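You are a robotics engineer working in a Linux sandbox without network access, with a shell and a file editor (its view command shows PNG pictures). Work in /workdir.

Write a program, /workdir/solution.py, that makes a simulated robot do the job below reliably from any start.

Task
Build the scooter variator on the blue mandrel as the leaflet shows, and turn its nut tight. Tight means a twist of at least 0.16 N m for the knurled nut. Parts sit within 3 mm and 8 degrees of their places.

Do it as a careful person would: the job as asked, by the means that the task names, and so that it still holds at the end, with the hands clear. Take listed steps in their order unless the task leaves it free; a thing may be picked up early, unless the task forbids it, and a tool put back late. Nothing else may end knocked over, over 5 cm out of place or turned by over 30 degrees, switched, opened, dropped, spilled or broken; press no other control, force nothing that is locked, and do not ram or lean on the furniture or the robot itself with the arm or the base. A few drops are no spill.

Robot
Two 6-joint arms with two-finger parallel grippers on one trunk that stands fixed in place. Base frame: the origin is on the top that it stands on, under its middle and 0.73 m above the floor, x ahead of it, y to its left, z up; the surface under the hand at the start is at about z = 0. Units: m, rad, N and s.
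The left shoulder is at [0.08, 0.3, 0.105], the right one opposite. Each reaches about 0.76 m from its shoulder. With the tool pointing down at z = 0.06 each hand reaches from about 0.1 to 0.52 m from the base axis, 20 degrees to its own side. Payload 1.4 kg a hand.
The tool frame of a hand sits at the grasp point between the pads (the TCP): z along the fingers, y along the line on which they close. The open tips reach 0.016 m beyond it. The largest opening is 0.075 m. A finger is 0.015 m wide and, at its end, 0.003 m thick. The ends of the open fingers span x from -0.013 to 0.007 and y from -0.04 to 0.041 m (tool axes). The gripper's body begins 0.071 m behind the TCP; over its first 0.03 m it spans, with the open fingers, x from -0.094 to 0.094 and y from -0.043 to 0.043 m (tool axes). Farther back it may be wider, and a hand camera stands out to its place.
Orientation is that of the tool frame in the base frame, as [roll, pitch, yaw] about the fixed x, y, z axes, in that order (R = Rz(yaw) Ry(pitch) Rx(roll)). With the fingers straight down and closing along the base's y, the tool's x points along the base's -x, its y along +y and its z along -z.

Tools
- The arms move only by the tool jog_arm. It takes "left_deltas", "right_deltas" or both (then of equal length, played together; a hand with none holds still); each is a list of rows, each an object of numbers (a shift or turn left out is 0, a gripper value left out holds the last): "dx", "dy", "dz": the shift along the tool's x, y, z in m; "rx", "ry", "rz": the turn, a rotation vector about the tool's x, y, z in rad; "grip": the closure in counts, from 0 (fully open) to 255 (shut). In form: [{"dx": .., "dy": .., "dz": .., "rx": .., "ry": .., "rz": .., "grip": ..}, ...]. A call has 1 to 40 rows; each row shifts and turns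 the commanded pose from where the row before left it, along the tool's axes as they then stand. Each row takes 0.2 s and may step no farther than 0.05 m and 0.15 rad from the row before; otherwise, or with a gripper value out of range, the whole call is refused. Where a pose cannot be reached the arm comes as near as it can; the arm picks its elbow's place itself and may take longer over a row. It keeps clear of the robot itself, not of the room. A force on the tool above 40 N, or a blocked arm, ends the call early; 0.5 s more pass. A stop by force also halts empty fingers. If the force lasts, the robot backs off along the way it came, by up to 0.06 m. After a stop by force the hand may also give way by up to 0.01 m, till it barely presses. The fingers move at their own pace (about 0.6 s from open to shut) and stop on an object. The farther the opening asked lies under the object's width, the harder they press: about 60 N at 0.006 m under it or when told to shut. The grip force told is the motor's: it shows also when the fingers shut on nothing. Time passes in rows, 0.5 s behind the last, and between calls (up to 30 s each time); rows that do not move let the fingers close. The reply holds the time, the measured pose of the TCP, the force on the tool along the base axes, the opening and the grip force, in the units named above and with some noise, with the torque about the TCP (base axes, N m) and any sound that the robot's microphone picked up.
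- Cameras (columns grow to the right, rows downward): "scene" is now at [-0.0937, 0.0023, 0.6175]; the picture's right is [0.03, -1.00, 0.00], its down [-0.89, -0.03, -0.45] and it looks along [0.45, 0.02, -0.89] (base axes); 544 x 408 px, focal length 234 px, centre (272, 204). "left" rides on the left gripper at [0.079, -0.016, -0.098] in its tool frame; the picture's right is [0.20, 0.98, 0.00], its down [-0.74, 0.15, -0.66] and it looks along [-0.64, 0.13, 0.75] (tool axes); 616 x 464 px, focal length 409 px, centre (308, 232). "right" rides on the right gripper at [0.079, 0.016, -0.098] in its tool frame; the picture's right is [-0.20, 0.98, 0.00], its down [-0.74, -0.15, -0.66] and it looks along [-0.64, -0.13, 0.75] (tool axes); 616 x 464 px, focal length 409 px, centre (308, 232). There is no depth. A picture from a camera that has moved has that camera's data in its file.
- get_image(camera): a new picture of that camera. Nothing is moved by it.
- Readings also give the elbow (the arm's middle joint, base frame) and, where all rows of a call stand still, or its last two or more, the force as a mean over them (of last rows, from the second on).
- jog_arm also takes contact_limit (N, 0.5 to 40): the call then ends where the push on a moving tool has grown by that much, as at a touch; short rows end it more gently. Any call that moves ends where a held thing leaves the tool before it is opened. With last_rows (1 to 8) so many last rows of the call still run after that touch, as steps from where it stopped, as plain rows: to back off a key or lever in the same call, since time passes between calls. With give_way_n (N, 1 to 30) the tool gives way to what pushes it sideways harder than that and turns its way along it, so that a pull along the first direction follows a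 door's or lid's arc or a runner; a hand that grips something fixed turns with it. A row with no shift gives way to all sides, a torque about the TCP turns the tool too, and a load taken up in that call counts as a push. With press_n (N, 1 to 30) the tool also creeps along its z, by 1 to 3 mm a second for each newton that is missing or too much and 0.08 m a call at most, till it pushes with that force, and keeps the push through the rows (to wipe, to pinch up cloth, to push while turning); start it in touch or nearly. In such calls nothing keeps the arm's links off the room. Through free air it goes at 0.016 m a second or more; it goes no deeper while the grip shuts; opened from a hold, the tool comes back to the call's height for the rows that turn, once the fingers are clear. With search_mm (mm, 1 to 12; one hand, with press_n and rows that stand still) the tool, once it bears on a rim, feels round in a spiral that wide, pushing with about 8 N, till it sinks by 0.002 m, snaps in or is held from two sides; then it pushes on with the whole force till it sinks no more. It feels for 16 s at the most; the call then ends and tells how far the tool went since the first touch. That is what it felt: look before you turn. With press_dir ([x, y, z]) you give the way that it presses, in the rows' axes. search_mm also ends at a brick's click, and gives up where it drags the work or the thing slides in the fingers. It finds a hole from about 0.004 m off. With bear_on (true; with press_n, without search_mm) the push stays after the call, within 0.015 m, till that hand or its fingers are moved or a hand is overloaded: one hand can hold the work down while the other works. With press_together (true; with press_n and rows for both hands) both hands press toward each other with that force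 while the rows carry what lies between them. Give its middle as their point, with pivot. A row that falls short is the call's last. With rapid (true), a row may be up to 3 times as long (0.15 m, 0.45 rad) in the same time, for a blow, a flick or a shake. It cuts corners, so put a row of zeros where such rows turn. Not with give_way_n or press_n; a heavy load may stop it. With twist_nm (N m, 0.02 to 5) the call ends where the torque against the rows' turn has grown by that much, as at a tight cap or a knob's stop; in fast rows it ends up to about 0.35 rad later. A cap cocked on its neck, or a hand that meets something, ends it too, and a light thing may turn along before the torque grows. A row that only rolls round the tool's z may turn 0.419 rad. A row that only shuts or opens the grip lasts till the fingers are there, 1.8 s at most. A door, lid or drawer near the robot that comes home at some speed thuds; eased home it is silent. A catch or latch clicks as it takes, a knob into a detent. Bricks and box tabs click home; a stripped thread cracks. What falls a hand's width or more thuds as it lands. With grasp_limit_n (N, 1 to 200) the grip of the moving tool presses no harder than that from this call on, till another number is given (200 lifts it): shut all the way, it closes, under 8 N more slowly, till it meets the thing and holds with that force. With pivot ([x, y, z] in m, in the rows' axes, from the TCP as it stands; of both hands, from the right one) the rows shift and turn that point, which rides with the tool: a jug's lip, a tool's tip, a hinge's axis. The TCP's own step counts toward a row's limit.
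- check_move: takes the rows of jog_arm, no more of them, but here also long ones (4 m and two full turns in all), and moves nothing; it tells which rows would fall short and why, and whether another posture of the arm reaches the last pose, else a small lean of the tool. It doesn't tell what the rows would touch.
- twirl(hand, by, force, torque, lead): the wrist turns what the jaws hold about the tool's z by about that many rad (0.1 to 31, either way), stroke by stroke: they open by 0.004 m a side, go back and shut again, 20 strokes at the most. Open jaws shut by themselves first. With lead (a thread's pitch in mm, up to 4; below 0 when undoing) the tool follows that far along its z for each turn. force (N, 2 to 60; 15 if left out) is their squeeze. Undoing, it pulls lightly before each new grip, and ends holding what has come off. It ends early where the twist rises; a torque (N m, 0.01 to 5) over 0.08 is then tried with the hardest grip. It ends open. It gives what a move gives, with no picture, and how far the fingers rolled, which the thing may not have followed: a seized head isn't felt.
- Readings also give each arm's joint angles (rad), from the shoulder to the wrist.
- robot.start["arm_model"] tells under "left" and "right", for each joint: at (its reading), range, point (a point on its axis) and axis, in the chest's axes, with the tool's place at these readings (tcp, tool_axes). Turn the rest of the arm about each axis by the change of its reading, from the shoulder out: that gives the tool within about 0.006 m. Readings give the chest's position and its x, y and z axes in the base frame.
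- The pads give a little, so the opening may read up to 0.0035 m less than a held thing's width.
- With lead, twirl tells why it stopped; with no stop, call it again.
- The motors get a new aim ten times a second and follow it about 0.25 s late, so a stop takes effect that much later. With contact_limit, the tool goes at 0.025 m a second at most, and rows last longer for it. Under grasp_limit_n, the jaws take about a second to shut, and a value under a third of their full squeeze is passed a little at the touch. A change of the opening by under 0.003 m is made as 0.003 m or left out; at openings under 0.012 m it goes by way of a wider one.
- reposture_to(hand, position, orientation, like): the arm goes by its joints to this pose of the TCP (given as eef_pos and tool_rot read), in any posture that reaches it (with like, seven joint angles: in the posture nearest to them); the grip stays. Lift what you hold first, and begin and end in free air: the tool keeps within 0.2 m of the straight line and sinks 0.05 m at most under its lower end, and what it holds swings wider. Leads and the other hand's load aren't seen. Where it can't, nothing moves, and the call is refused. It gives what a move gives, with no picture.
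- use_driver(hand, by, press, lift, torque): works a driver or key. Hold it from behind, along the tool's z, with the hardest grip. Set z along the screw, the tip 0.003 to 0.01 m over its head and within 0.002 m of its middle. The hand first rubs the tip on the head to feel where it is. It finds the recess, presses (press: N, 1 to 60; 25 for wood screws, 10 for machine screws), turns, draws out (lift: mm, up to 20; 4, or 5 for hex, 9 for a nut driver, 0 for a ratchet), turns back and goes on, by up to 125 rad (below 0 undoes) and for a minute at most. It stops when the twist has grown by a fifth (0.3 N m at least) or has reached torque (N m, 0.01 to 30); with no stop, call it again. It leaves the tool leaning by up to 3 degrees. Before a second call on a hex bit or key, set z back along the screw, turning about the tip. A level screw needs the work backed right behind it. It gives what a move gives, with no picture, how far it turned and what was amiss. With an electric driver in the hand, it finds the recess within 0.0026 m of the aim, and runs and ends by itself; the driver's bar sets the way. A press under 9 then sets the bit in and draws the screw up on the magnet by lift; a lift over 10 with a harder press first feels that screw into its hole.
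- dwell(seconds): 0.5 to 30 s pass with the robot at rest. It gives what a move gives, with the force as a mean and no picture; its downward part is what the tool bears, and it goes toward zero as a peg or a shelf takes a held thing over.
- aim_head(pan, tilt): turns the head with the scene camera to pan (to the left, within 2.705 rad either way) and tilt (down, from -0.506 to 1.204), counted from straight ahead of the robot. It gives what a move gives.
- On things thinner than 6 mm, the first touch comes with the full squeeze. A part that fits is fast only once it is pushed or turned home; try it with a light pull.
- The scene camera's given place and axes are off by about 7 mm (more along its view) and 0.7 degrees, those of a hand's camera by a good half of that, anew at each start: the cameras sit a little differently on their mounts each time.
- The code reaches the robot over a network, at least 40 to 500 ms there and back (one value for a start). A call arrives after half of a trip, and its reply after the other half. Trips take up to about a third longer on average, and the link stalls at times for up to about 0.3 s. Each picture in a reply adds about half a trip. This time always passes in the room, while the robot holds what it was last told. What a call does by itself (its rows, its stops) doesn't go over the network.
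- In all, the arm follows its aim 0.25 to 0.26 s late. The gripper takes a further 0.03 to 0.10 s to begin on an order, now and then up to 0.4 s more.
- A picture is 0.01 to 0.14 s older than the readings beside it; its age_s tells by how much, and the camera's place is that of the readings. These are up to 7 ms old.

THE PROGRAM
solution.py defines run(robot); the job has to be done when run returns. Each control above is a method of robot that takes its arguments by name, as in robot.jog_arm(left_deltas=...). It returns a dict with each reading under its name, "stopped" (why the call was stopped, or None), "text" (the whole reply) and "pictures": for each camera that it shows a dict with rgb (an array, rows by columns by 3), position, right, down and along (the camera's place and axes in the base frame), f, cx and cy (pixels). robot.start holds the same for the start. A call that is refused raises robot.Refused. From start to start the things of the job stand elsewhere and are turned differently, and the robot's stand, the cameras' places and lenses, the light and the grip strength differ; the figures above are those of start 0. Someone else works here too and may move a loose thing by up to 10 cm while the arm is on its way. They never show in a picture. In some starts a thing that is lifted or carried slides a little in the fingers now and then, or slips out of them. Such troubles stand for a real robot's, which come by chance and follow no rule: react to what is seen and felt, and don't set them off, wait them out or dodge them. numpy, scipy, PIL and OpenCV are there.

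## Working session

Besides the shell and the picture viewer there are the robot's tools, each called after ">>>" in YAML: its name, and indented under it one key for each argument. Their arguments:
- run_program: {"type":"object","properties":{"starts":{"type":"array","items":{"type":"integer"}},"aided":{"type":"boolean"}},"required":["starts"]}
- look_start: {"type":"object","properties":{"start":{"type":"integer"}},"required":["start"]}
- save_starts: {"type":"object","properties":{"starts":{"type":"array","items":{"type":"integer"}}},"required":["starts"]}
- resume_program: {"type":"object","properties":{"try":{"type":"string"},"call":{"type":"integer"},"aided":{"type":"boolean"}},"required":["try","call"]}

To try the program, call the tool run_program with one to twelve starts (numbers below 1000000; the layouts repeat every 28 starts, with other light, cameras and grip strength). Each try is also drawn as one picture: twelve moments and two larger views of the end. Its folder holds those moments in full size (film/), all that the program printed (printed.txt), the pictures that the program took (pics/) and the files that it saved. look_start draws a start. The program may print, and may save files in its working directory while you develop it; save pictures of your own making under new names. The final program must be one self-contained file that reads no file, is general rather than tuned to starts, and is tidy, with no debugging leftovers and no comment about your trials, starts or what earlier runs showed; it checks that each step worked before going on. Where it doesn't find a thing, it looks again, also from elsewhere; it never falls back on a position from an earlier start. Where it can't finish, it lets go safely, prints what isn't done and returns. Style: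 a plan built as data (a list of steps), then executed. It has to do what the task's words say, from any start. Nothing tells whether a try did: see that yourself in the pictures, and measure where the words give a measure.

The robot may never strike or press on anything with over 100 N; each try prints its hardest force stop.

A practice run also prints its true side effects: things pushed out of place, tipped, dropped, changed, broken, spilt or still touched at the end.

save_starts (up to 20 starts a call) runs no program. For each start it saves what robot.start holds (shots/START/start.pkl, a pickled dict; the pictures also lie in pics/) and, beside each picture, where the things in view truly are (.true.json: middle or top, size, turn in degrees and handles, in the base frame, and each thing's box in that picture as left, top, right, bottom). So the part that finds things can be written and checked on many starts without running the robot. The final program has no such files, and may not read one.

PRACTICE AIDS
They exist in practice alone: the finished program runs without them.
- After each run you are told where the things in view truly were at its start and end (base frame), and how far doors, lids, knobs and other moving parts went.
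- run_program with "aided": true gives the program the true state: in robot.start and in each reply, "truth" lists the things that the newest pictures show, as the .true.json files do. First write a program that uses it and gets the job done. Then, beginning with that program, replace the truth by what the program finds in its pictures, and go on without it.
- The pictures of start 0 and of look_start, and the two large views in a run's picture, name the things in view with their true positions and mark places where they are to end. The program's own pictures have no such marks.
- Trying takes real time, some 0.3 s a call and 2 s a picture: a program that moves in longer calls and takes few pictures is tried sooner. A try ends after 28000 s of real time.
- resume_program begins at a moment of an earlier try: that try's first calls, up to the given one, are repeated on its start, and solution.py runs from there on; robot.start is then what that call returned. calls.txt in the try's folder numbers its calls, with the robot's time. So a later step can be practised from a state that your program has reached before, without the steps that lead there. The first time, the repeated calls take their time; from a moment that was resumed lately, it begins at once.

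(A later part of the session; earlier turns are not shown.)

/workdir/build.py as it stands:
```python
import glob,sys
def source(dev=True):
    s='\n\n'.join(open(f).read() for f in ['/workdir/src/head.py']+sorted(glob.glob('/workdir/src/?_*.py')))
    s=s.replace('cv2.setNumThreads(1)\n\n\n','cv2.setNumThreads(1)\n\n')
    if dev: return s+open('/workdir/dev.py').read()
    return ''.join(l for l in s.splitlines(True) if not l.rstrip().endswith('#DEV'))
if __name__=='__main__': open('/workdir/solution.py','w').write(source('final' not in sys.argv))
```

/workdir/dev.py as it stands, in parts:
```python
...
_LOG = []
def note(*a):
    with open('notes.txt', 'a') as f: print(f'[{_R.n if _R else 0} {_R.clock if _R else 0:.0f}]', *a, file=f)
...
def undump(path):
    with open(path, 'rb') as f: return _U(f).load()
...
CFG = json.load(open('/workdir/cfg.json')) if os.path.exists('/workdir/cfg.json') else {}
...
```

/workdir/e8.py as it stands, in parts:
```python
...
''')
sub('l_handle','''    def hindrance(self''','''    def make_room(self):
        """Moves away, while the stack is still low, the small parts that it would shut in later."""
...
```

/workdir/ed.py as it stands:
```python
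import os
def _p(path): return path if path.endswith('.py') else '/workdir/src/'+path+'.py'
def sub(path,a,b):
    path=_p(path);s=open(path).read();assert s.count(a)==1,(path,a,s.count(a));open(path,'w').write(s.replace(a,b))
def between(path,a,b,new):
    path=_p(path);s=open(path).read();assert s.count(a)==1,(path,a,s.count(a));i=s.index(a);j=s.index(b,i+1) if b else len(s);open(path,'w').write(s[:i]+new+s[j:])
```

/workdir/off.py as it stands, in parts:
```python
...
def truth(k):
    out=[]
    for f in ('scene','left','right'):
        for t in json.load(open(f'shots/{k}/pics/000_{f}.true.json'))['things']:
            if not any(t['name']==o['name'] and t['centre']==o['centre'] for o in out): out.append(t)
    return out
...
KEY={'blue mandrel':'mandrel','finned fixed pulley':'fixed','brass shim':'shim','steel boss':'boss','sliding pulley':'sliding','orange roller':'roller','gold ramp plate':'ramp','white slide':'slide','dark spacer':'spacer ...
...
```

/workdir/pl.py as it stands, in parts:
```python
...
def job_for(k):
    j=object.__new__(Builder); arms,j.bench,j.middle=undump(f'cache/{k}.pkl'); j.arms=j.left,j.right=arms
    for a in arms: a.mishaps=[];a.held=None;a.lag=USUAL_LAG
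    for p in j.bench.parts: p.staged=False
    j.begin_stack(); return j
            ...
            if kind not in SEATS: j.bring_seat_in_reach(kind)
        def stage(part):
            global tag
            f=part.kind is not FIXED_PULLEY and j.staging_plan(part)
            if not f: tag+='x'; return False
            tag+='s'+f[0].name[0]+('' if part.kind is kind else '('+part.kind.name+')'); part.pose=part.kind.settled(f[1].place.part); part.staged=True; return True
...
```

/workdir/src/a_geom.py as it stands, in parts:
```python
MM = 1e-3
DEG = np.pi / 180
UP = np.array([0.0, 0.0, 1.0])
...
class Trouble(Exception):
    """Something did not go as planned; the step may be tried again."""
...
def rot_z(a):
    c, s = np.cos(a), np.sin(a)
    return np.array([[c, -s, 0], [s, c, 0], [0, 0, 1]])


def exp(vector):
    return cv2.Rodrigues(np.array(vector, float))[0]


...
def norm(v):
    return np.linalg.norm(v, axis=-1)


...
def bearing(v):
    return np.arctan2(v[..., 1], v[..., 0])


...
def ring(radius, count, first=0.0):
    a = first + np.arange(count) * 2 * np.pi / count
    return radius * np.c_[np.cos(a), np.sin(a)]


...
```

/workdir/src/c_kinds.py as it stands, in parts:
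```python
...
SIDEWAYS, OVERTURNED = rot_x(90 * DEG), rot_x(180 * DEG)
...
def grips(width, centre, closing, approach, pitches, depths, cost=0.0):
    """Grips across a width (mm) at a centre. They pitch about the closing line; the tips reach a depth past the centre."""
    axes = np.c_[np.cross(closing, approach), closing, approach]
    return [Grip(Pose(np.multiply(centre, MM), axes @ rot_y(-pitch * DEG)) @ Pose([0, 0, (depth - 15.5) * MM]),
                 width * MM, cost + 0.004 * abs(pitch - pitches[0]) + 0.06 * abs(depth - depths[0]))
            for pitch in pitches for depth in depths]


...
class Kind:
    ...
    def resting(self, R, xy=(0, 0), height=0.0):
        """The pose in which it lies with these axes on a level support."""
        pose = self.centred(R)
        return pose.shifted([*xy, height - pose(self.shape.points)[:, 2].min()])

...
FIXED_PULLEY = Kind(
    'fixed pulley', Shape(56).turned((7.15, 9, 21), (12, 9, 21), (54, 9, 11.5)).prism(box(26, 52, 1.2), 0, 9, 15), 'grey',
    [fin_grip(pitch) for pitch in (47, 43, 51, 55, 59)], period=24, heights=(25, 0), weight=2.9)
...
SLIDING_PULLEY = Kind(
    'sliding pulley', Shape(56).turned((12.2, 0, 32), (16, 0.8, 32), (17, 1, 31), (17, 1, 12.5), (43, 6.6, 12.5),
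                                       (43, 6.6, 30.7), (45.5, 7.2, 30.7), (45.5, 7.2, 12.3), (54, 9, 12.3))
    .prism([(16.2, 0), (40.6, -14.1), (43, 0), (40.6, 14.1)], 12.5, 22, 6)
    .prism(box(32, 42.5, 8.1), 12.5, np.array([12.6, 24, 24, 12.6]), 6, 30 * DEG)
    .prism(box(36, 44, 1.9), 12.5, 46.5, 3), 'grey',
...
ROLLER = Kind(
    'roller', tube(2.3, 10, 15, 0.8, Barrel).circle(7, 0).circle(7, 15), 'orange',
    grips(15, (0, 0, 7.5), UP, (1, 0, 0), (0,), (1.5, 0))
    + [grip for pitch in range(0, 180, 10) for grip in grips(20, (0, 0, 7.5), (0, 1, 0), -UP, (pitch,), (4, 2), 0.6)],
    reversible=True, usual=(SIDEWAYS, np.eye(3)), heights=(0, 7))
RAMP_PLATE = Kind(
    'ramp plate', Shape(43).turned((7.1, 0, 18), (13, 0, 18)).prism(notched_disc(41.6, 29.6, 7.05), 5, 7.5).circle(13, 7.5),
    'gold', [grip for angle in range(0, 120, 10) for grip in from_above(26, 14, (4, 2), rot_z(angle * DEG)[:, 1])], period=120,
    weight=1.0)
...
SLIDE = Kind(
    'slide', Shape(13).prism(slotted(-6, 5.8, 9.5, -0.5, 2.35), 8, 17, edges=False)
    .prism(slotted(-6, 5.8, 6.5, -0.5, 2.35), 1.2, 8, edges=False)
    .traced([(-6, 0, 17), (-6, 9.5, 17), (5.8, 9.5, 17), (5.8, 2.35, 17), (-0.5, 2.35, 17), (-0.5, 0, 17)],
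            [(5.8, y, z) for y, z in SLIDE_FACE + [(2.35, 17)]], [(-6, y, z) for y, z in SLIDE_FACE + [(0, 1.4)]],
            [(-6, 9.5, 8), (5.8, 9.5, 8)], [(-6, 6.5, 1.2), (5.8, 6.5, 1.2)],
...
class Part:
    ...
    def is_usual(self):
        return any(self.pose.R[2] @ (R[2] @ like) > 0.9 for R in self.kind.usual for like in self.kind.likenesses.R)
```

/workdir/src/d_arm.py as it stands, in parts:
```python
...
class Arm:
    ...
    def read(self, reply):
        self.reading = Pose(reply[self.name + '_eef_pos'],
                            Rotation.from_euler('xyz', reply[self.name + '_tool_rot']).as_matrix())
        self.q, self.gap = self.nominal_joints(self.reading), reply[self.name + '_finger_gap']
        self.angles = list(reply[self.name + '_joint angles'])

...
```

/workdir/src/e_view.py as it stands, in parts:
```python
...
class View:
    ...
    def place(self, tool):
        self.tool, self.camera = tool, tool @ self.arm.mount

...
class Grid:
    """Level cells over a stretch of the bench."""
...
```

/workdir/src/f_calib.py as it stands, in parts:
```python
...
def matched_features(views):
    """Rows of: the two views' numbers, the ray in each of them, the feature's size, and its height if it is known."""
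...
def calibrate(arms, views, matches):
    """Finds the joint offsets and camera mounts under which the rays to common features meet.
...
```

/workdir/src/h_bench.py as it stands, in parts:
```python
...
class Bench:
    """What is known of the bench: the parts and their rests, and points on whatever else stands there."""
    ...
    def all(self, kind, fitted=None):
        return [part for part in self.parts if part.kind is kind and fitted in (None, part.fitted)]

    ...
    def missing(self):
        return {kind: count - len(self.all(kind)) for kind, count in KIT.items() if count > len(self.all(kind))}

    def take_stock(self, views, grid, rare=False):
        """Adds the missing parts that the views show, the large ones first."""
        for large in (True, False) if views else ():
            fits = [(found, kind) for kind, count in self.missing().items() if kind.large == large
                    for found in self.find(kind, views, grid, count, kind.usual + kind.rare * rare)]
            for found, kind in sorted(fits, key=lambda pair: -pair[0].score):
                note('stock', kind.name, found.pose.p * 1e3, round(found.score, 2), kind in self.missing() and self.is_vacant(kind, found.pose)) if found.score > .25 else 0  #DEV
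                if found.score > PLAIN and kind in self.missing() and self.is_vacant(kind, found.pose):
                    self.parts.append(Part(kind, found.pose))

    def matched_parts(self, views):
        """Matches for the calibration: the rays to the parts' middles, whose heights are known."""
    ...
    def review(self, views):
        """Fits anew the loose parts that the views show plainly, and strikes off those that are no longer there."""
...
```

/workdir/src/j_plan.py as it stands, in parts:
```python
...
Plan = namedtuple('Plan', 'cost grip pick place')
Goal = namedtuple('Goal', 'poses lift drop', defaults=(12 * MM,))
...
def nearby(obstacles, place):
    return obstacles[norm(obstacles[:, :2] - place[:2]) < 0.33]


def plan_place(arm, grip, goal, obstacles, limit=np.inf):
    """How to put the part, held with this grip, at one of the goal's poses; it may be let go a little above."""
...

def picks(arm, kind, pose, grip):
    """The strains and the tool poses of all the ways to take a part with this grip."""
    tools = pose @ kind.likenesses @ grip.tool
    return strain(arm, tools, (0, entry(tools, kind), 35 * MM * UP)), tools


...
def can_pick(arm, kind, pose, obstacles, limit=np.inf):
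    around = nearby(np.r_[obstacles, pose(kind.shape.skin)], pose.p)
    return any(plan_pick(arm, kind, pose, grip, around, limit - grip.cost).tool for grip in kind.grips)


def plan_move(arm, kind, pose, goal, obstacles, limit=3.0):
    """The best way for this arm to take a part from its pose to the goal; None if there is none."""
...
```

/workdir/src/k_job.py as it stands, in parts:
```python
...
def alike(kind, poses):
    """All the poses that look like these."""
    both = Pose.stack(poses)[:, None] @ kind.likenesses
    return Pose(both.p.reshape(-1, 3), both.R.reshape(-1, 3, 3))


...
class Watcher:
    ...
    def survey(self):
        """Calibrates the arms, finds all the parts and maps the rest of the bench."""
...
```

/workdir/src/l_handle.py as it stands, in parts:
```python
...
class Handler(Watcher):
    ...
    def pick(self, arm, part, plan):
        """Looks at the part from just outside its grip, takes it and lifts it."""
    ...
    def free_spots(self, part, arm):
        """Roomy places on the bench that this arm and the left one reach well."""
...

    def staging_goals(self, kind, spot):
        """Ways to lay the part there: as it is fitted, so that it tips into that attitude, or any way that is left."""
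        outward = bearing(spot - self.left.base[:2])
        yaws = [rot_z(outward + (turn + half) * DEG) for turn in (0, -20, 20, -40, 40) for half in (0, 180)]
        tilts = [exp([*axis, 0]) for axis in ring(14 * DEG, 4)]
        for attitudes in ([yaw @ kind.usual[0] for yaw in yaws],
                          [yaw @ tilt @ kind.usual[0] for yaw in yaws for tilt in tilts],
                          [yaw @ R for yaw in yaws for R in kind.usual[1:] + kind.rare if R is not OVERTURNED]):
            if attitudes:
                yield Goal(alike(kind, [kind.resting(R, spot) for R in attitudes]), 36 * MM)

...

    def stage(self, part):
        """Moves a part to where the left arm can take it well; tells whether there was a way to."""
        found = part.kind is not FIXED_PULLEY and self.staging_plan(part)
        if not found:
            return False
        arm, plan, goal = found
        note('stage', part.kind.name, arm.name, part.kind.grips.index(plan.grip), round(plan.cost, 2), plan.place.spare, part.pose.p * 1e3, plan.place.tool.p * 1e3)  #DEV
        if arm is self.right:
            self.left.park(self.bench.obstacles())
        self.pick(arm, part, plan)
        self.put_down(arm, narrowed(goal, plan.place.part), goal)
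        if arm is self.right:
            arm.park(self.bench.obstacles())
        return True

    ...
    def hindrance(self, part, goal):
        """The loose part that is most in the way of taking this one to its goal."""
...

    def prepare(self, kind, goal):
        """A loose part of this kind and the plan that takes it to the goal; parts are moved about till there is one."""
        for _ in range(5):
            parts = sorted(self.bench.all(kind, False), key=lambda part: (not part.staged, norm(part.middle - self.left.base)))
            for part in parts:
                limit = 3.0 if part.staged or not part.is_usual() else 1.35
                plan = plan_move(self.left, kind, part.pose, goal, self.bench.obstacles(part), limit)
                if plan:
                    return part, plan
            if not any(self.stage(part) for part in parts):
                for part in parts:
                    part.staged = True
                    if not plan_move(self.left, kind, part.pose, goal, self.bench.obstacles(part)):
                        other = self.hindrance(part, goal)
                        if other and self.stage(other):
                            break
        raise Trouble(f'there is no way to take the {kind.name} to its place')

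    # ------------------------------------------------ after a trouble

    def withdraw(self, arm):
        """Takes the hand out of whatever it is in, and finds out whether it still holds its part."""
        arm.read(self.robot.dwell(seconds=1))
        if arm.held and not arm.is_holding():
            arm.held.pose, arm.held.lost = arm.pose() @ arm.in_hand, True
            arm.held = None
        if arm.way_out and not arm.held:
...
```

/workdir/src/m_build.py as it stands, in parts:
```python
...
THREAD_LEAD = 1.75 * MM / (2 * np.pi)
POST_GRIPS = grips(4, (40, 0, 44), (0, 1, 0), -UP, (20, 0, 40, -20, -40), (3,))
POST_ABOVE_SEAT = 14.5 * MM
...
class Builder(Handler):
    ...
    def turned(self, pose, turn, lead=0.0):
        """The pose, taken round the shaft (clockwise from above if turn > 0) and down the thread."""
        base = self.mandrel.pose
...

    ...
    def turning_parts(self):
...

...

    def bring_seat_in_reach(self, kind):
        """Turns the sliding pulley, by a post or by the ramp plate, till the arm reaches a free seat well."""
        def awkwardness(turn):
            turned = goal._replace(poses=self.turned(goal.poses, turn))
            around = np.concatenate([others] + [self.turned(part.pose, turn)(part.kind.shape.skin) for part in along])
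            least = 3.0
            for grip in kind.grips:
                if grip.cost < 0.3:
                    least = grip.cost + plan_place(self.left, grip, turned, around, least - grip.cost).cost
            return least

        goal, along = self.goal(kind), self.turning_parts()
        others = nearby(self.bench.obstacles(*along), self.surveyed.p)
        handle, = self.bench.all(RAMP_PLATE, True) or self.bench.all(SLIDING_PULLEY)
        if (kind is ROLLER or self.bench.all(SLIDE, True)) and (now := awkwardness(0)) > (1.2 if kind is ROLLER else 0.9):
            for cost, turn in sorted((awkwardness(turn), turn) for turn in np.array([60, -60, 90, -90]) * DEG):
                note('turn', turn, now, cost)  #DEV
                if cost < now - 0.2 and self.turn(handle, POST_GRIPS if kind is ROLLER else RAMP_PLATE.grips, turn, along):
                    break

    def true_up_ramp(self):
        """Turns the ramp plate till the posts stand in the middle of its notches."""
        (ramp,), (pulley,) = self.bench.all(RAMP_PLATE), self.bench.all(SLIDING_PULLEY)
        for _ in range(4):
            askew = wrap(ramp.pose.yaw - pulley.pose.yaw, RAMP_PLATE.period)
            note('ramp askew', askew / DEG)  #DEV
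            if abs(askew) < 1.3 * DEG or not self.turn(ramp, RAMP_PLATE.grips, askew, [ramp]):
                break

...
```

```bash
cd /workdir && python mk.py - '{"cache":1,"views":1,"peek":1}' && cat > u14.py <<'E'
exec(open('pl.py').read().split("if __name__")[0])
j=job_for(27)
print('mandrel',j.surveyed.p, norm((j.surveyed.p-j.left.base)[:2]))
for k in (0,2,5,9,13,17,22): 
    jj=job_for(k); print(k,jj.surveyed.p, norm((jj.surveyed.p-jj.left.base)[:2]), bearing(jj.surveyed.p-jj.left.base)/DEG)
E
timeout 200 python u14.py; cat off.py | head -30; cat mk.py; sed -i 's/^def note/def note/' dev.py; rm -f notes.txt; timeout 300 python pl.py 27; cat notes.txt
```

```text
mandrel [ 0.4 -0.  -0. ] 0.44134902350281713
0 [ 0.3  0.  -0. ] 0.33349296147256596 -49.81481005096715
2 [ 0.3  0.3 -0. ] 0.26967082552339067 9.363890982192867
5 [ 0.3  0.1 -0. ] 0.33557036894066034 -37.61025958334228
9 [ 0.3  0.1 -0. ] 0.3321259060482657 -29.6172975163563
13 [ 0.3  0.1 -0. ] 0.3258676119805883 -30.872827062162806
17 [ 0.4  0.1 -0. ] 0.33834464833993655 -30.180308009428686
22 [ 0.3  0.  -0. ] 0.4010544612692954 -43.78945931895434
import build,json,glob,time,sys
exec(build.source())
from mont import mont
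STARTS=[0,2,5,8,9,11,13,15,17,22,23,27]
def truth(k):
    out=[]
    for f in ('scene','left','right'):
        for t in json.load(open(f'shots/{k}/pics/000_{f}.true.json'))['things']:
            if not any(t['name']==o['name'] and t['centre']==o['centre'] for o in out): out.append(t)
    return out
def cal(k): return undump(f'runs/008_start{k}/cal.pkl')
KEY={'blue mandrel':'mandrel','finned fixed pulley':'fixed','brass shim':'shim','steel boss':'boss','sliding pulley':'sliding','orange roller':'roller','gold ramp plate':'ramp','white slide':'slide','dark spacer':'spacer','knurled nut':'nut'}
def true_pose(t):
    k=KEY[t['name']];c=np.array(t['centre']);y=t['yaw']*DEG;z=t['foot_top_z']
    if k=='roller' and z[1]-z[0]>.017: return Pose(c,rot_z(y)@rot_x(np.pi/2))@Pose([0,0,-.0075])
    return Pose([c[0],c[1],z[0]],rot_z(y+(30*DEG if k in('sliding','ramp') else 0)))
def over(view,items,zoom=300,pad=10,screens=()):
    uv=np.concatenate([view.project(p(s.hull.corners)) for s,p in items]);lo=np.clip(uv.min(0)-pad,0,view.size-10).astype(int);hi=np.clip(uv.max(0)+pad,lo+10,view.size).astype(int)
    im=view.rgb[lo[1]:hi[1],lo[0]:hi[0],::-1];im=(255*(im/max(120,np.percentile(im,99.5))).clip(0,1)**.75).astype(np.uint8);z=zoom/max(im.shape[:2]);im=cv2.resize(im,None,fx=z,fy=z,interpolation=cv2.INTER_CUBIC)
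    for s,p in items:
        pts,_=visible_edges(s,p,view,[(a,b) for a,b in list(items)+list(screens) if b is not p])
        for u in (view.project(p(pts))-lo+.5)*z-.5: cv2.circle(im,tuple(np.round(u*4).astype(int)),3,(255,0,255),-1,cv2.LINE_AA,2)
    return im
def tune(make,par,steps,cases,free,rounds=3,reaches=(2,1.5,1.5)):
    "cases: [pose, views, screens]"
    def score(par,keep=False):
        s=make(**par);tot=0;n=0
        for c in cases:
            f=fit(s,c[0],c[1],free,c[2],reaches);tot+=f.score*f.count;n+=f.count
            if keep: c[0]=f.pose
"python mk.py EXTRA.py '{cfg}': dev build with an extra script appended"
import build,sys
s=build.source()
if sys.argv[1]!='-': s+=open(sys.argv[1]).read()
open('solution.py','w').write(s);open('cfg.json','w').write(sys.argv[2])
27 45 fixed 1.0 | shim 0.5^3 | boss 0.2 | slidi 0.5 | rolle 0.8^3 | rolle 0.8^5 | rolle sr0.9^8 | rolle sr1.0^8 | rolle t!t1.3^3 | rolle srslslslsl NONE | ramp  0.6 | slide 0.5 | slide 1.2 | slide tsrslslslsl NONE | space 0.6 | nut sr0.5
[0 0] turn -1.5707963267948966 3.0 0.7110076195227095
[0 0] turn 1.5707963267948966 3.0 0.7111757834622895
[0 0] turn -1.5707963267948966 3.0 3.0
[0 0] turn -1.0471975511965976 3.0 3.0
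[0 0] turn 1.0471975511965976 3.0 3.0
[0 0] turn 1.5707963267948966 3.0 3.0
[0 0] turn -1.5707963267948966 3.0 0.42151679398103037
```

```bash
cd /workdir && cat > e9.py <<'E'
from ed import *
sub('j_plan','''def picks(arm, kind, pose, grip):''','''def plainest_place(arm, kind, goal, obstacles):
    """The best of the plain grips for putting a part at the goal, as a plan without a pick."""
    best = Plan(3.0, None, None, None)
    for grip in kind.grips:
        if grip.cost < 0.3 and (place := plan_place(arm, grip, goal, obstacles, best.cost - grip.cost)).tool:
            best = Plan(grip.cost + place.cost, grip, None, place)
    return best


def picks(arm, kind, pose, grip):''')
between('l_handle','    def staging_goals','    def stage(self','''    def staging_goals(self, kind, spot, grip=None):
        """Ways to lay the part there: ready for this grip, as it is fitted, so that it tips so, or any way that is left."""
        outward = bearing(spot - self.left.base[:2])
        yaws = [rot_z(outward + (turn + half) * DEG) for turn in (0, -20, 20, -40, 40) for half in (0, 180)]
        tilts = [exp([*axis, 0]) for axis in ring(14 * DEG, 4)]
        upright = [yaw @ kind.usual[0] for yaw in yaws]
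        ready = [R for R in upright if grip and picks(self.left, kind, kind.resting(R, spot), grip)[0].min() < 0.4]
        for attitudes in (ready or upright, upright, [yaw @ tilt @ kind.usual[0] for yaw in yaws for tilt in tilts],
                          [yaw @ R for yaw in yaws for R in kind.usual[1:] + kind.rare if R is not OVERTURNED]):
            if attitudes:
                yield Goal(alike(kind, [kind.resting(R, spot) for R in attitudes]), 36 * MM)

    def staging_plan(self, part, grip):
        obstacles = self.bench.obstacles(part)
        arms = [arm for arm in self.arms if arm.bench_tint is not None and can_pick(arm, part.kind, part.pose, obstacles)]
        for level in range(4):
            options = []
            for arm in arms:
                for spot in self.free_spots(part, arm):
                    goal = next(itertools.islice(self.staging_goals(part.kind, spot, grip), level, None), None)
                    plan = goal and plan_move(arm, part.kind, part.pose, goal, obstacles, 2.5)
                    if plan:
                        options.append((plan.cost + 0.3 * (arm is self.right), arm, plan, goal))
                        break
            if options:
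                return min(options, key=lambda option: option[0])[1:]
        return None

''')
sub('l_handle','''    def stage(self, part):
        """Moves a part to where the left arm can take it well; tells whether there was a way to."""
        found = part.kind is not FIXED_PULLEY and self.staging_plan(part)''','''    def stage(self, part, grip=None):
        """Moves a part to where the left arm can take it well, with this grip; tells whether there was a way to."""
        found = part.kind is not FIXED_PULLEY and self.staging_plan(part, grip)''')
between('l_handle','    def prepare(self','    # ------------------------------------------------ after','''    def prepare(self, kind, goal):
        """A loose part of this kind and the plan that takes it to the goal; parts are moved about till there is one."""
        for attempt in range(5):
            parts = sorted(self.bench.all(kind, False), key=lambda part: (not part.staged, norm(part.middle - self.left.base)))
            best = plainest_place(self.left, kind, goal, nearby(self.bench.obstacles(*parts), goal.poses.p[0]))
            for part in parts:
                patient = attempt < 2 and part.is_usual() and (not part.staged or kind is SLIDE)
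                limit = max(1.35, best.cost + 0.45) if patient else 3.0
                plan = plan_move(self.left, kind, part.pose, goal, self.bench.obstacles(part), limit)
                if plan:
                    return part, plan
            if not any(self.stage(part, best.grip) for part in parts):
                for part in parts:
                    part.staged = True
                    if not plan_move(self.left, kind, part.pose, goal, self.bench.obstacles(part)):
                        other = self.hindrance(part, goal)
                        if other and self.stage(other):
                            break
        raise Trouble(f'there is no way to take the {kind.name} to its place')

''')
between('m_build','    def bring_seat_in_reach','    def true_up_ramp','''    def bring_seat_in_reach(self, kind):
        """Turns the sliding pulley, by a post or by the ramp plate, till the arm reaches a free seat well."""
        def awkwardness(turn):
            goal = self.goal(kind)
            around = np.concatenate([others] + [self.turned(part.pose, turn)(part.kind.shape.skin) for part in along])
            return plainest_place(self.left, kind, goal._replace(poses=self.turned(goal.poses, turn)), around).cost

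        along = self.turning_parts()
        others = nearby(self.bench.obstacles(*along), self.surveyed.p)
        handle, = self.bench.all(RAMP_PLATE, True) or self.bench.all(SLIDING_PULLEY)
        if kind is SLIDE and not self.bench.all(SLIDE, True) or (now := awkwardness(0)) < (1.2 if kind is ROLLER else 0.9):
            return
        cost, rest = min((awkwardness(turn * DEG) + abs(turn) / 600, turn) for turn in range(-150, 181, 30))
        note('turn', rest, now, cost)  #DEV
        for stroke in (90, 90, 60, 60, 60, 30, 30, 30) if cost < now - 0.1 else ():
            turn = np.clip(rest, -stroke, stroke)
            if turn and self.turn(handle, POST_GRIPS if kind is ROLLER else RAMP_PLATE.grips, turn * DEG, along):
                rest -= turn

''')
sub('h_bench','''key=lambda pair: -pair[0].score):''','''key=lambda pair: -pair[0].score * (pair[0].count if large else 1) ** 0.5):''')
sub('pl.py','''        def stage(part):''','''        def stage(part,grip=None):''')
sub('pl.py','''j.staging_plan(part)''','''j.staging_plan(part,grip)''')
E
python e9.py && python mk.py - '{"cache":1,"views":1,"peek":1}' && python chk.py; rm -f notes.txt; (timeout 500 python pl.py 27 22 9 0 > a.txt 2>&1 &) ; timeout 500 python pl.py 2 5 13 17 > b.txt 2>&1; sleep 45; cat a.txt b.txt notes.txt
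```

```text
unused local axes in grips
unused local step in stances
unused local behind in clearance
unused local high in clearance
unused local chance in detours
unused local channels in colours
unused local now in calibrate
unused local cameras in calibrate
unused local middle in screens_before
unused local size in screens_before
unused local total in colour_spots
unused local screens in review
unused local x in bench_tint
unused local y in bench_tint
unused local pulley in seats
unused local target in stack_views
unused local top in find_on_stack
unused local outward in staging_goals
unused local tilts in staging_goals
unused local views in recover
unused local press in lower
unused globals ['_LOG', 'all_round', 'fin_grip', 'glob', 'io']
attr? self CELL 173
attr? self CELL 173
attr? self CELL 247
attr? self CORNERS 947
attr? self CORNERS 947
attr? self CELL 255
attr? self CELL 231
unused defs ['persistent_id', 'persistent_load', 'reducer_override']
long lines [419, 1163, 1300, 1660, 1952, 1965, 1970, 2337]
27 42 fixed 1.0 | shim 0.5^3 | boss 0.2 | slidi 0.5 | rolle 0.8^3 | rolle 0.8^5 | rolle sr0.9^8 | rolle sr1.0^8 | rolle tsl0.8^5 | rolle t!t!t!t!t!tt!t!srslslslsl NONE | ramp  0.6 | slide 0.7^2 | slide 1.1 | slide sr0.8 | space 0.6 | nut sr0.5
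22 30 fixed x1.4 | shim 0.5^3 | boss 0.2 | slidi 0.3 | rolle 0.8^3 | rolle 0.8^5 | rolle 1.0^8 | rolle 1.0^3 | rolle 1.1^3 | rolle sr1.1^3 | ramp  0.4 | slide 0.5^2 | slide sr0.6 | slide sr0.6^2 | space sr0.7 | nut 0.4
9 47 fixed 0.9 | shim 0.5^3 | boss 0.2 | slidi 0.3 | rolle 0.7^3 | rolle 0.7^3 | rolle 0.8^3 | rolle 0.8^3 | rolle sl0.8^3 | rolle sl0.9^3 | ramp  0.4 | slide 0.4 | slide 0.4 | slide sr0.4 | space 0.4 | nut sl0.4
0 36 fixed sl(slide)0.7 | shim 0.5 | boss 0.2 | slidi 0.3 | rolle 0.9^2 | rolle 0.8^3 | rolle 0.8^3 | rolle 0.8^3 | rolle 0.8^5 | rolle 0.8^5 | ramp  0.4 | slide 0.2 | slide 0.6 | slide 0.5 | space 0.3 | nut sr0.3
2 34 fixed 0.9 | shim 0.5 | boss 0.2 | slidi 0.2 | rolle 0.8^3 | rolle 0.7^3 | rolle 0.8^3 | rolle 0.8^3 | rolle 0.8^3 | rolle 1.1^2 | ramp  0.3 | slide 0.6 | slide 0.4 | slide sl0.3 | space 0.5 | nut 0.5
5 34 fixed 0.7 | shim 0.5^3 | boss 0.2 | slidi 0.4 | rolle 0.8^5 | rolle 0.8^3 | rolle 0.8^3 | rolle 0.8^2 | rolle 1.0^2 | rolle sr1.0^3 | ramp  0.2 | slide 0.4 | slide sr0.7^2 | slide sr0.7 | space 1.2 | nut sl0.4
13 38 fixed 0.8 | shim 0.5 | boss 0.2 | slidi 0.3 | rolle 0.7^3 | rolle 0.7^3 | rolle 0.8^3 | rolle 0.9^5 | rolle 1.0^3 | rolle sr0.8^3 | ramp  0.3 | slide 0.3 | slide 0.6^2 | slide sr0.5^2 | space 0.6 | nut 0.3
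17 39 fixed sl(slide)0.9 | shim 0.5 | boss 0.2 | slidi 0.3 | rolle 0.7^3 | rolle 0.7^3 | rolle 0.8^3 | rolle 0.9^3 | rolle sr0.8^3 | rolle sr0.8^3 | ramp  0.2 | slide 0.2 | slide 1.2^2 | slide sr0.5 | space 0.4 | nut 0.5
[0 0] turn 30 3.0 0.845680264085386
[0 0] turn -90 3.0 0.9107868899737267
```

```bash
cd /workdir && cat > e9.py <<'E'
from ed import *
sub('m_build','''POST_GRIPS = grips(4, (40, 0, 44), (0, 1, 0), -UP, (20, 0, 40, -20, -40), (3,))''','''PULLEY_HANDLES = (grips(4, (40, 0, 44), (0, 1, 0), -UP, (20, 0, 40, -20, -40), (3,))
                  + [grip for side in (1, -1) for grip in grips(4, (-44.2, 0, 28), (side, 0, 0), -UP, (20, 0, 40), (2,), 0.2)])''')
sub('m_build','POST_GRIPS if kind','PULLEY_HANDLES if kind')
sub('m_build','by a post or by the ramp plate','by a post, its wall or the ramp plate')
E
python e9.py && python mk.py - '{"cache":1,"views":1,"peek":1}' && rm -f notes.txt; cat > u15.py <<'E'
"offline survey check"
exec(open('off.py').read())
for k in map(int,sys.argv[1:]):
    t=time.time()
    arms,views,middle=undump(f'runs/014_start{k}/survey.pkl'); b=Bench(); grid=Grid((-0.05, middle - 0.45), (0.72, 0.85), 2 * MM)
    m=matched_features(views); calibrate(arms,views,m); b.take_stock(views,grid); first=b.missing()
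    calibrate(arms,views,np.r_[m,b.matched_parts(views)]); b.review(views); b.take_stock(views,grid,rare=True)
    T=[x for x in truth(k) if x['name'] in KEY]; out=[]
    for p in b.parts:
        c=[x for x in T if p.kind.name.startswith(KEY[x['name']]) and not(KEY[x['name']]=='slide' and p.kind is SLIDING_PULLEY)]
        d=min([norm((p.middle-x['centre'])[:2]) for x in c],default=-1e-3)
        out.append(f'{p.kind.name[:5]} {d*1e3:.0f}')
    print(k,round(time.time()-t),'first missing',[x.name for x in first],'missing',[x.name for x in b.missing()],' '.join(out),flush=True)
E
ls runs/014_start*/survey.pkl; (timeout 550 python u15.py 5 0 2 9 13 17 22 27 > b.txt 2>&1 &); timeout 500 python pl.py 27; sleep 240; cat b.txt
```

```text
runs/014_start0/survey.pkl
runs/014_start13/survey.pkl
runs/014_start17/survey.pkl
runs/014_start2/survey.pkl
runs/014_start22/survey.pkl
runs/014_start27/survey.pkl
runs/014_start5/survey.pkl
runs/014_start9/survey.pkl
27 34 fixed 1.0 | shim 0.5^3 | boss 0.2 | slidi 0.5 | rolle 0.8^3 | rolle 0.8^5 | rolle sr0.9^8 | rolle sr1.0^8 | rolle tsl0.8^5 | rolle tsr0.8^5 | ramp  0.5 | slide 0.4 | slide sl0.7^3 | slide sr0.8^3 | space 0.6 | nut sr0.5
5 20 first missing ['fixed pulley'] missing [] ramp  1 mandr 1 slidi 0 shim 1 rolle 1 boss 1 rolle 1 nut -1 space 1 rolle 1 rolle 1 slide 2 rolle 2 rolle 1 slide 2 slide 1 fixed 1
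0 20 first missing ['fixed pulley'] missing [] slidi 1 ramp  1 mandr 0 space 1 nut -1 shim 0 rolle 1 rolle 0 rolle 1 slide 0 rolle 1 boss 1 slide 1 rolle 0 slide 1 rolle 1 fixed 0
2 18 first missing ['roller'] missing [] ramp  0 mandr 2 slidi 2 fixed 0 space 1 shim -1 nut 1 rolle 1 boss -1 rolle 2 slide 1 rolle 1 rolle 1 rolle 1 slide 229 slide 2 rolle 1
9 22 first missing [] missing [] mandr 1 ramp  1 slidi 3 fixed 2 space 2 shim -1 rolle 1 rolle 2 boss 1 rolle 3 nut 2 rolle 2 rolle 3 rolle 2 slide 2 slide 1 slide 69
13 19 first missing [] missing [] ramp  0 mandr 1 slidi 2 fixed 1 space 1 shim 1 rolle 2 rolle 2 nut -1 rolle 2 boss 2 rolle 1 slide 1 rolle 1 slide 1 rolle 0 slide 2
17 22 first missing [] missing [] ramp  2 mandr 1 slidi 2 fixed 1 space 2 nut -1 rolle 1 rolle 1 shim 1 rolle 1 boss 2 rolle 2 slide 2 rolle 2 rolle 1 slide 2 slide 1
22 20 first missing ['fixed pulley'] missing [] slidi 1 ramp  1 mandr 2 boss 1 space 0 shim 1 nut -1 rolle 1 rolle 2 rolle 1 rolle 2 slide 1 rolle 1 rolle 0 slide 1 slide 0 fixed 1
27 22 first missing [] missing [] slidi 2 ramp  1 mandr 1 fixed 2 space 1 nut 2 shim 2 boss 2 rolle 2 rolle 167 rolle 265 rolle 2 rolle 3 rolle 2 slide 1 slide 3 slide 2
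```

```bash
cd /workdir && cat >> dev.py <<'E'
ATTEMPTS = CFG.get('attempts', ATTEMPTS)
E
python mk.py - '{"cache":1,"views":1,"peek":1,"attempts":3}' && python -c "import solution"
```

```text
(no output)
```

>>> run_program:
  starts: [0,2,5,13,17,22]
  aided: true

```text
start 0: the program ran to its end; ended at 580 s after 422 calls; force stops 0; side effects: none; picture: runs/017_start0/film.png
truly, at the start (base frame, m): blue mandrel middle [0.275, 0.045, 0.065], turned -90.0 degrees; finned fixed pulley middle [0.402, 0.12, 0.036], turned -93.0 degrees; brass shim middle [0.25, 0.141, 0.017], turned -88.0 degrees; steel boss middle [0.347, 0.294, 0.017], turned -45.0 degrees; sliding pulley middle [0.237, 0.26, 0.024], turned -3.0 degrees; orange roller middle [0.42, -0.02, 0.01], turned 79.0 degrees; orange roller middle [0.016, -0.137, 0.01], turned 27.0 degrees; orange roller middle [0.27, -0.094, 0.01], turned 146.0 degrees; orange roller middle [0.076, -0.026, 0.01], turned 45.0 degrees; orange roller middle [0.117, -0.163, 0.01], turned 153.0 degrees; orange roller middle [0.281, -0.038, 0.01], turned 26.0 degrees; gold ramp plate middle [0.359, -0.176, 0.009], turned 114.0 degrees; white slide middle [0.361, 0.0, 0.009], turned 108.0 degrees; white slide middle [0.116, -0.116, 0.009], turned -112.0 degrees; white slide middle [0.448, 0.03, 0.009], turned -6.0 degrees; dark spacer middle [0.153, -0.017, 0.005], turned 89.0 degrees
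truly, at the end (base frame, m): blue mandrel middle [0.275, 0.045, 0.065], turned -90.0 degrees; finned fixed pulley middle [0.402, 0.12, 0.036], turned -93.0 degrees; brass shim middle [0.25, 0.141, 0.017], turned -88.0 degrees; steel boss middle [0.391, 0.314, 0.017], turned -53.0 degrees; sliding pulley middle [0.237, 0.26, 0.024], turned -3.0 degrees; orange roller middle [0.42, -0.02, 0.01], turned 79.0 degrees; orange roller middle [0.016, -0.137, 0.01], turned 27.0 degrees; orange roller middle [0.27, -0.094, 0.01], turned 146.0 degrees; orange roller middle [0.076, -0.026, 0.01], turned 45.0 degrees; orange roller middle [0.117, -0.163, 0.01], turned 153.0 degrees; orange roller middle [0.281, -0.038, 0.01], turned 26.0 degrees; gold ramp plate middle [0.359, -0.176, 0.009], turned 114.0 degrees; white slide middle [0.361, 0.0, 0.009], turned 108.0 degrees; white slide middle [0.116, -0.116, 0.009], turned -112.0 degrees; white slide middle [0.129, 0.105, 0.009], turned -111.0 degrees; dark spacer middle [0.153, -0.017, 0.005], turned 89.0 degrees
put on the fixed pulley: there is no way to take the fixed pulley to its place.
put on the fixed pulley: there is no way to take the fixed pulley to its place.
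put on the fixed pulley: there is no way to take the fixed pulley to its place.
Not done: put on the fixed pulley; put on the shim; put on the boss; make room round the stack; put on the sliding pulley; put in roller 1 of 6; put in roller 2 of 6; put in roller 3 of 6; put in roller 4 of 6; put in roller 5 of 6; put in roller 6 of 6; put on the ramp plate; true up the ramp plate; put on slide 1 of 3; put on slide 2 of 3; put on slide 3 of 3; put on the spacer; start the nut; turn the nut tight

start 2: the program ran to its end; ended at 1306 s after 733 calls; force stops 0; side effects: none; picture: runs/017_start2/film.png
truly, at the start (base frame, m): blue mandrel middle [0.325, 0.345, 0.065], turned -90.0 degrees; finned fixed pulley middle [0.422, 0.502, 0.036], turned -90.0 degrees; sliding pulley middle [0.129, 0.553, 0.024], turned 116.0 degrees; orange roller middle [0.315, 0.246, 0.01], turned 178.0 degrees; orange roller middle [0.176, 0.202, 0.01], turned 170.0 degrees; orange roller middle [0.41, 0.407, 0.01], turned 93.0 degrees; orange roller middle [0.149, 0.246, 0.01], turned 169.0 degrees; orange roller middle [0.444, 0.339, 0.01], turned 51.0 degrees; orange roller middle [0.532, 0.04, 0.01], turned -15.0 degrees; gold ramp plate middle [0.456, 0.237, 0.009], turned 82.0 degrees; white slide middle [0.172, 0.168, 0.009], turned -68.0 degrees; white slide middle [0.378, 0.143, 0.009], turned -144.0 degrees; dark spacer middle [0.351, 0.206, 0.005], turned -153.0 degrees; knurled nut middle [0.369, 0.076, 0.007], turned 66.0 degrees; silver cylinder head middle [0.425, -0.465, 0.017], turned -90.0 degrees; dome nut middle [0.225, -0.262, 0.013], turned -90.0 degrees
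truly, at the end (base frame, m): blue mandrel middle [0.325, 0.345, 0.065], turned -90.0 degrees; finned fixed pulley middle [0.326, 0.345, 0.044], turned 1.0 degrees; sliding pulley middle [0.325, 0.345, 0.078], turned 39.0 degrees; orange roller middle [0.33, 0.318, 0.077], turned 99.0 degrees; orange roller middle [0.304, 0.329, 0.077], turned 38.0 degrees; gold ramp plate middle [0.325, 0.346, 0.096], turned 39.0 degrees; white slide middle [0.338, 0.379, 0.095], turned 68.0 degrees; white slide middle [0.348, 0.317, 0.095], turned -52.0 degrees; white slide middle [0.289, 0.34, 0.095], turned -171.0 degrees; dark spacer middle [0.326, 0.345, 0.11], turned -133.0 degrees; knurled nut middle [0.325, 0.345, 0.123], turned 110.0 degrees; shim rest middle [0.219, 0.41, 0.008], turned -84.0 degrees; pulley rest middle [0.422, 0.502, 0.022], turned -90.0 degrees; dome nut middle [0.225, -0.262, 0.013], turned -90.0 degrees; dome nut middle [0.225, -0.215, 0.013], turned -90.0 degrees
put in roller 4 of 6: the roller is held askew.
The variator is built and its nut is tight.

start 5: the program ran to its end; ended at 1387 s after 821 calls; force stops 0; side effects: none; picture: runs/017_start5/film.png
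truly, at the start (base frame, m): blue mandrel middle [0.325, 0.095, 0.065], turned -90.0 degrees; finned fixed pulley middle [0.454, 0.262, 0.036], turned -96.0 degrees; brass shim middle [0.207, 0.127, 0.017], turned -102.0 degrees; steel boss middle [0.216, 0.036, 0.017], turned -10.0 degrees; sliding pulley middle [0.204, 0.329, 0.024], turned 19.0 degrees; orange roller middle [0.256, 0.232, 0.01], turned -88.0 degrees; orange roller middle [0.13, -0.096, 0.01], turned -128.0 degrees; orange roller middle [0.149, 0.2, 0.01], turned 17.0 degrees; orange roller middle [0.48, 0.057, 0.01], turned 50.0 degrees; orange roller middle [0.31, -0.155, 0.01], turned 105.0 degrees; orange roller middle [0.475, -0.107, 0.01], turned -61.0 degrees; gold ramp plate middle [0.344, -0.053, 0.009], turned -178.0 degrees; white slide middle [0.085, -0.057, 0.009], turned -148.0 degrees; white slide middle [0.49, -0.171, 0.009], turned -131.0 degrees; white slide middle [0.518, -0.24, 0.009], turned -30.0 degrees; dark spacer middle [0.479, 0.158, 0.005], turned -122.0 degrees
truly, at the end (base frame, m): blue mandrel middle [0.325, 0.095, 0.065], turned -90.0 degrees; finned fixed pulley middle [0.325, 0.095, 0.044], turned -13.0 degrees; sliding pulley middle [0.325, 0.095, 0.078], turned 53.0 degrees; orange roller middle [0.336, 0.07, 0.077], turned -67.0 degrees; orange roller middle [0.298, 0.098, 0.077], turned -7.0 degrees; orange roller middle [0.315, 0.12, 0.077], turned -68.0 degrees; orange roller middle [0.308, 0.073, 0.077], turned 53.0 degrees; gold ramp plate middle [0.325, 0.095, 0.096], turned 173.0 degrees; white slide middle [0.353, 0.073, 0.095], turned -37.0 degrees; white slide middle [0.292, 0.081, 0.095], turned -158.0 degrees; white slide middle [0.329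, 0.131, 0.095], turned 83.0 degrees; dark spacer middle [0.326, 0.095, 0.11], turned -62.0 degrees; knurled nut middle [0.325, 0.095, 0.123], turned 155.0 degrees; dome nut middle [0.225, -0.465, 0.013], turned -90.0 degrees; copper head gasket middle [0.23, -0.377, 0.018], turned -90.0 degrees; gasket rest middle [0.23, -0.325, 0.009], turned -90.0 degrees
start the nut: the left arm cannot reach.
start the nut: the nut is not in its place.
The variator is built and its nut is tight.

start 13: the program ran to its end; ended at 800 s after 491 calls; force stops 0; side effects: none; picture: runs/017_start13/film.png
truly, at the start (base frame, m): blue mandrel middle [0.339, 0.133, 0.065], turned -86.0 degrees; finned fixed pulley middle [0.364, 0.316, 0.036], turned -81.0 degrees; brass shim middle [0.186, 0.183, 0.017], turned -115.0 degrees; steel boss middle [0.102, 0.129, 0.017], turned 68.0 degrees; sliding pulley middle [0.198, 0.375, 0.024], turned -35.0 degrees; orange roller middle [0.371, -0.009, 0.01], turned 70.0 degrees; orange roller middle [0.316, -0.098, 0.01], turned -140.0 degrees; orange roller middle [0.155, 0.012, 0.01], turned -145.0 degrees; orange roller middle [0.497, -0.102, 0.01], turned 25.0 degrees; orange roller middle [0.19, 0.127, 0.01], turned -104.0 degrees; orange roller middle [0.21, 0.079, 0.01], turned -51.0 degrees; gold ramp plate middle [0.463, 0.113, 0.009], turned 176.0 degrees; white slide middle [0.127, -0.092, 0.009], turned -1.0 degrees; white slide middle [0.362, -0.058, 0.009], turned 180.0 degrees; white slide middle [0.405, -0.084, 0.009], turned -56.0 degrees; dark spacer middle [0.416, -0.039, 0.005], turned -54.0 degrees
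truly, at the end (base frame, m): blue mandrel middle [0.339, 0.133, 0.065], turned -86.0 degrees; finned fixed pulley middle [0.339, 0.133, 0.044], turned -85.0 degrees; steel boss middle [0.339, 0.132, 0.075], turned 52.0 degrees; sliding pulley middle [0.338, 0.132, 0.078], turned -93.0 degrees; orange roller middle [0.315, 0.147, 0.077], turned -33.0 degrees; orange roller middle [0.336, 0.105, 0.077], turned -93.0 degrees; orange roller middle [0.314, 0.12, 0.077], turned 27.0 degrees; orange roller middle [0.361, 0.117, 0.077], turned 147.0 degrees; orange roller middle [0.363, 0.145, 0.077], turned 28.0 degrees; orange roller middle [0.34, 0.159, 0.077], turned 86.0 degrees; gold ramp plate middle [0.463, 0.113, 0.009], turned 176.0 degrees; white slide middle [0.127, -0.092, 0.009], turned -1.0 degrees; white slide middle [0.362, -0.058, 0.009], turned 180.0 degrees; white slide middle [0.405, -0.084, 0.009], turned -56.0 degrees; dark spacer middle [0.416, -0.039, 0.005], turned -54.0 degrees; knurled nut middle [0.153, 0.07, 0.007], turned 47.0 degrees
put in roller 5 of 6: the mandrel is not seen.
put in roller 6 of 6: the roller is not seen in its seat.
put in roller 6 of 6: there is no way to take the roller to its place.
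put in roller 6 of 6: there is no way to take the roller to its place.
Not done: put in roller 6 of 6; put on the ramp plate; true up the ramp plate; put on slide 1 of 3; put on slide 2 of 3; put on slide 3 of 3; put on the spacer; start the nut; turn the nut tight

start 17: the program ran to its end; ended at 1776 s after 931 calls; force stops 1, the hardest at 46 N; side effects: none; picture: runs/017_start17/film.png
truly, at the start (base frame, m): blue mandrel middle [0.352, 0.129, 0.065], turned -101.0 degrees; finned fixed pulley middle [0.43, 0.287, 0.036], turned -101.0 degrees; brass shim middle [0.24, 0.216, 0.017], turned -99.0 degrees; steel boss middle [0.447, 0.073, 0.017], turned 157.0 degrees; sliding pulley middle [0.166, 0.389, 0.024], turned 91.0 degrees; orange roller middle [0.213, 0.087, 0.01], turned 112.0 degrees; orange roller middle [0.421, -0.12, 0.01], turned 83.0 degrees; orange roller middle [0.511, -0.16, 0.01], turned -101.0 degrees; orange roller middle [0.311, -0.008, 0.01], turned 99.0 degrees; orange roller middle [0.325, 0.322, 0.01], turned -107.0 degrees; orange roller middle [0.38, -0.142, 0.01], turned 20.0 degrees; gold ramp plate middle [0.404, -0.015, 0.009], turned -85.0 degrees; white slide middle [0.302, -0.21, 0.009], turned 7.0 degrees; white slide middle [0.49, 0.134, 0.009], turned -130.0 degrees; white slide middle [0.443, 0.128, 0.009], turned -51.0 degrees; dark spacer middle [0.165, 0.205, 0.005], turned 89.0 degrees
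truly, at the end (base frame, m): blue mandrel middle [0.351, 0.129, 0.065], turned -101.0 degrees; finned fixed pulley middle [0.351, 0.129, 0.044], turned -132.0 degrees; sliding pulley middle [0.351, 0.129, 0.078], turned -62.0 degrees; orange roller middle [0.337, 0.105, 0.077], turned -122.0 degrees; orange roller middle [0.365, 0.105, 0.077], turned 118.0 degrees; orange roller middle [0.324, 0.13, 0.077], turned 177.0 degrees; gold ramp plate middle [0.351, 0.129, 0.096], turned -61.0 degrees; white slide middle [0.352, 0.166, 0.095], turned 87.0 degrees; white slide middle [0.319, 0.112, 0.095], turned -151.0 degrees; white slide middle [0.382, 0.111, 0.095], turned -31.0 degrees; dark spacer middle [0.351, 0.129, 0.11], turned 56.0 degrees; knurled nut middle [0.351, 0.129, 0.123], turned -60.0 degrees; dome nut middle [0.225, -0.462, 0.013], turned -90.0 degrees; dome nut middle [0.225, -0.415, 0.013], turned -90.0 degrees; copper head gasket middle [0.23, -0.327, 0.018], turned -90.0 degrees; gasket rest middle [0.23, -0.275, 0.009], turned -90.0 degrees
put in roller 2 of 6: the roller is held askew.
put on slide 3 of 3: the right arm stopped: stopped in row 12 (right hand): the force on the tool passed its limit at 46 N (the readings are from after the stop); the commanded pose is now the measured one.
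The variator is built and its nut is tight.

start 22: the program ran to its end; ended at 689 s after 491 calls; force stops 0; side effects: none; picture: runs/017_start22/film.png
truly, at the start (base frame, m): blue mandrel middle [0.348, 0.022, 0.065], turned -91.0 degrees; finned fixed pulley middle [0.442, 0.202, 0.036], turned -87.0 degrees; brass shim middle [0.191, 0.105, 0.017], turned -97.0 degrees; steel boss middle [0.391, 0.316, 0.017], turned 109.0 degrees; sliding pulley middle [0.191, 0.243, 0.024], turned -156.0 degrees; orange roller middle [0.134, 0.016, 0.01], turned 24.0 degrees; orange roller middle [0.245, 0.0, 0.01], turned 70.0 degrees; orange roller middle [0.114, -0.163, 0.01], turned 66.0 degrees; orange roller middle [0.182, -0.214, 0.01], turned -111.0 degrees; orange roller middle [0.555, -0.287, 0.01], turned 120.0 degrees; orange roller middle [0.283, 0.142, 0.01], turned 84.0 degrees; gold ramp plate middle [0.42, -0.104, 0.009], turned -110.0 degrees; white slide middle [0.398, -0.186, 0.009], turned 130.0 degrees; white slide middle [0.459, -0.198, 0.009], turned -124.0 degrees; white slide middle [0.167, -0.165, 0.009], turned 152.0 degrees; dark spacer middle [0.513, -0.17, 0.005], turned 162.0 degrees
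truly, at the end (base frame, m): blue mandrel middle [0.348, 0.022, 0.065], turned -91.0 degrees; finned fixed pulley middle [0.349, 0.022, 0.044], turned -110.0 degrees; steel boss middle [0.348, 0.022, 0.075], turned 68.0 degrees; sliding pulley middle [0.348, 0.022, 0.078], turned -133.0 degrees; orange roller middle [0.339, 0.048, 0.077], turned 107.0 degrees; orange roller middle [0.145, -0.228, 0.01], turned -47.0 degrees; orange roller middle [0.356, -0.004, 0.077], turned -71.0 degrees; orange roller middle [0.555, -0.287, 0.01], turned 120.0 degrees; orange roller middle [0.321, 0.028, 0.077], turned 167.0 degrees; gold ramp plate middle [0.42, -0.104, 0.009], turned -110.0 degrees; white slide middle [0.398, -0.186, 0.009], turned 130.0 degrees; white slide middle [0.459, -0.198, 0.009], turned -124.0 degrees; white slide middle [0.167, -0.165, 0.009], turned 152.0 degrees; dark spacer middle [0.513, -0.17, 0.005], turned 162.0 degrees; knurled nut middle [0.329, 0.177, 0.007], turned -137.0 degrees; dome nut middle [0.225, -0.515, 0.013], turned -90.0 degrees
put in roller 4 of 6: the roller is not in its place.
put in roller 5 of 6: the left arm stopped: out of reach.
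put in roller 5 of 6: the left arm stopped: out of reach.
The right arm keeps its aim: it found no way there; nothing moved
put in roller 5 of 6: the right arm stopped: out of reach.
Not done: put in roller 5 of 6; put in roller 6 of 6; put on the ramp plate; true up the ramp plate; put on slide 1 of 3; put on slide 2 of 3; put on slide 3 of 3; put on the spacer; start the nut; turn the nut tight
```

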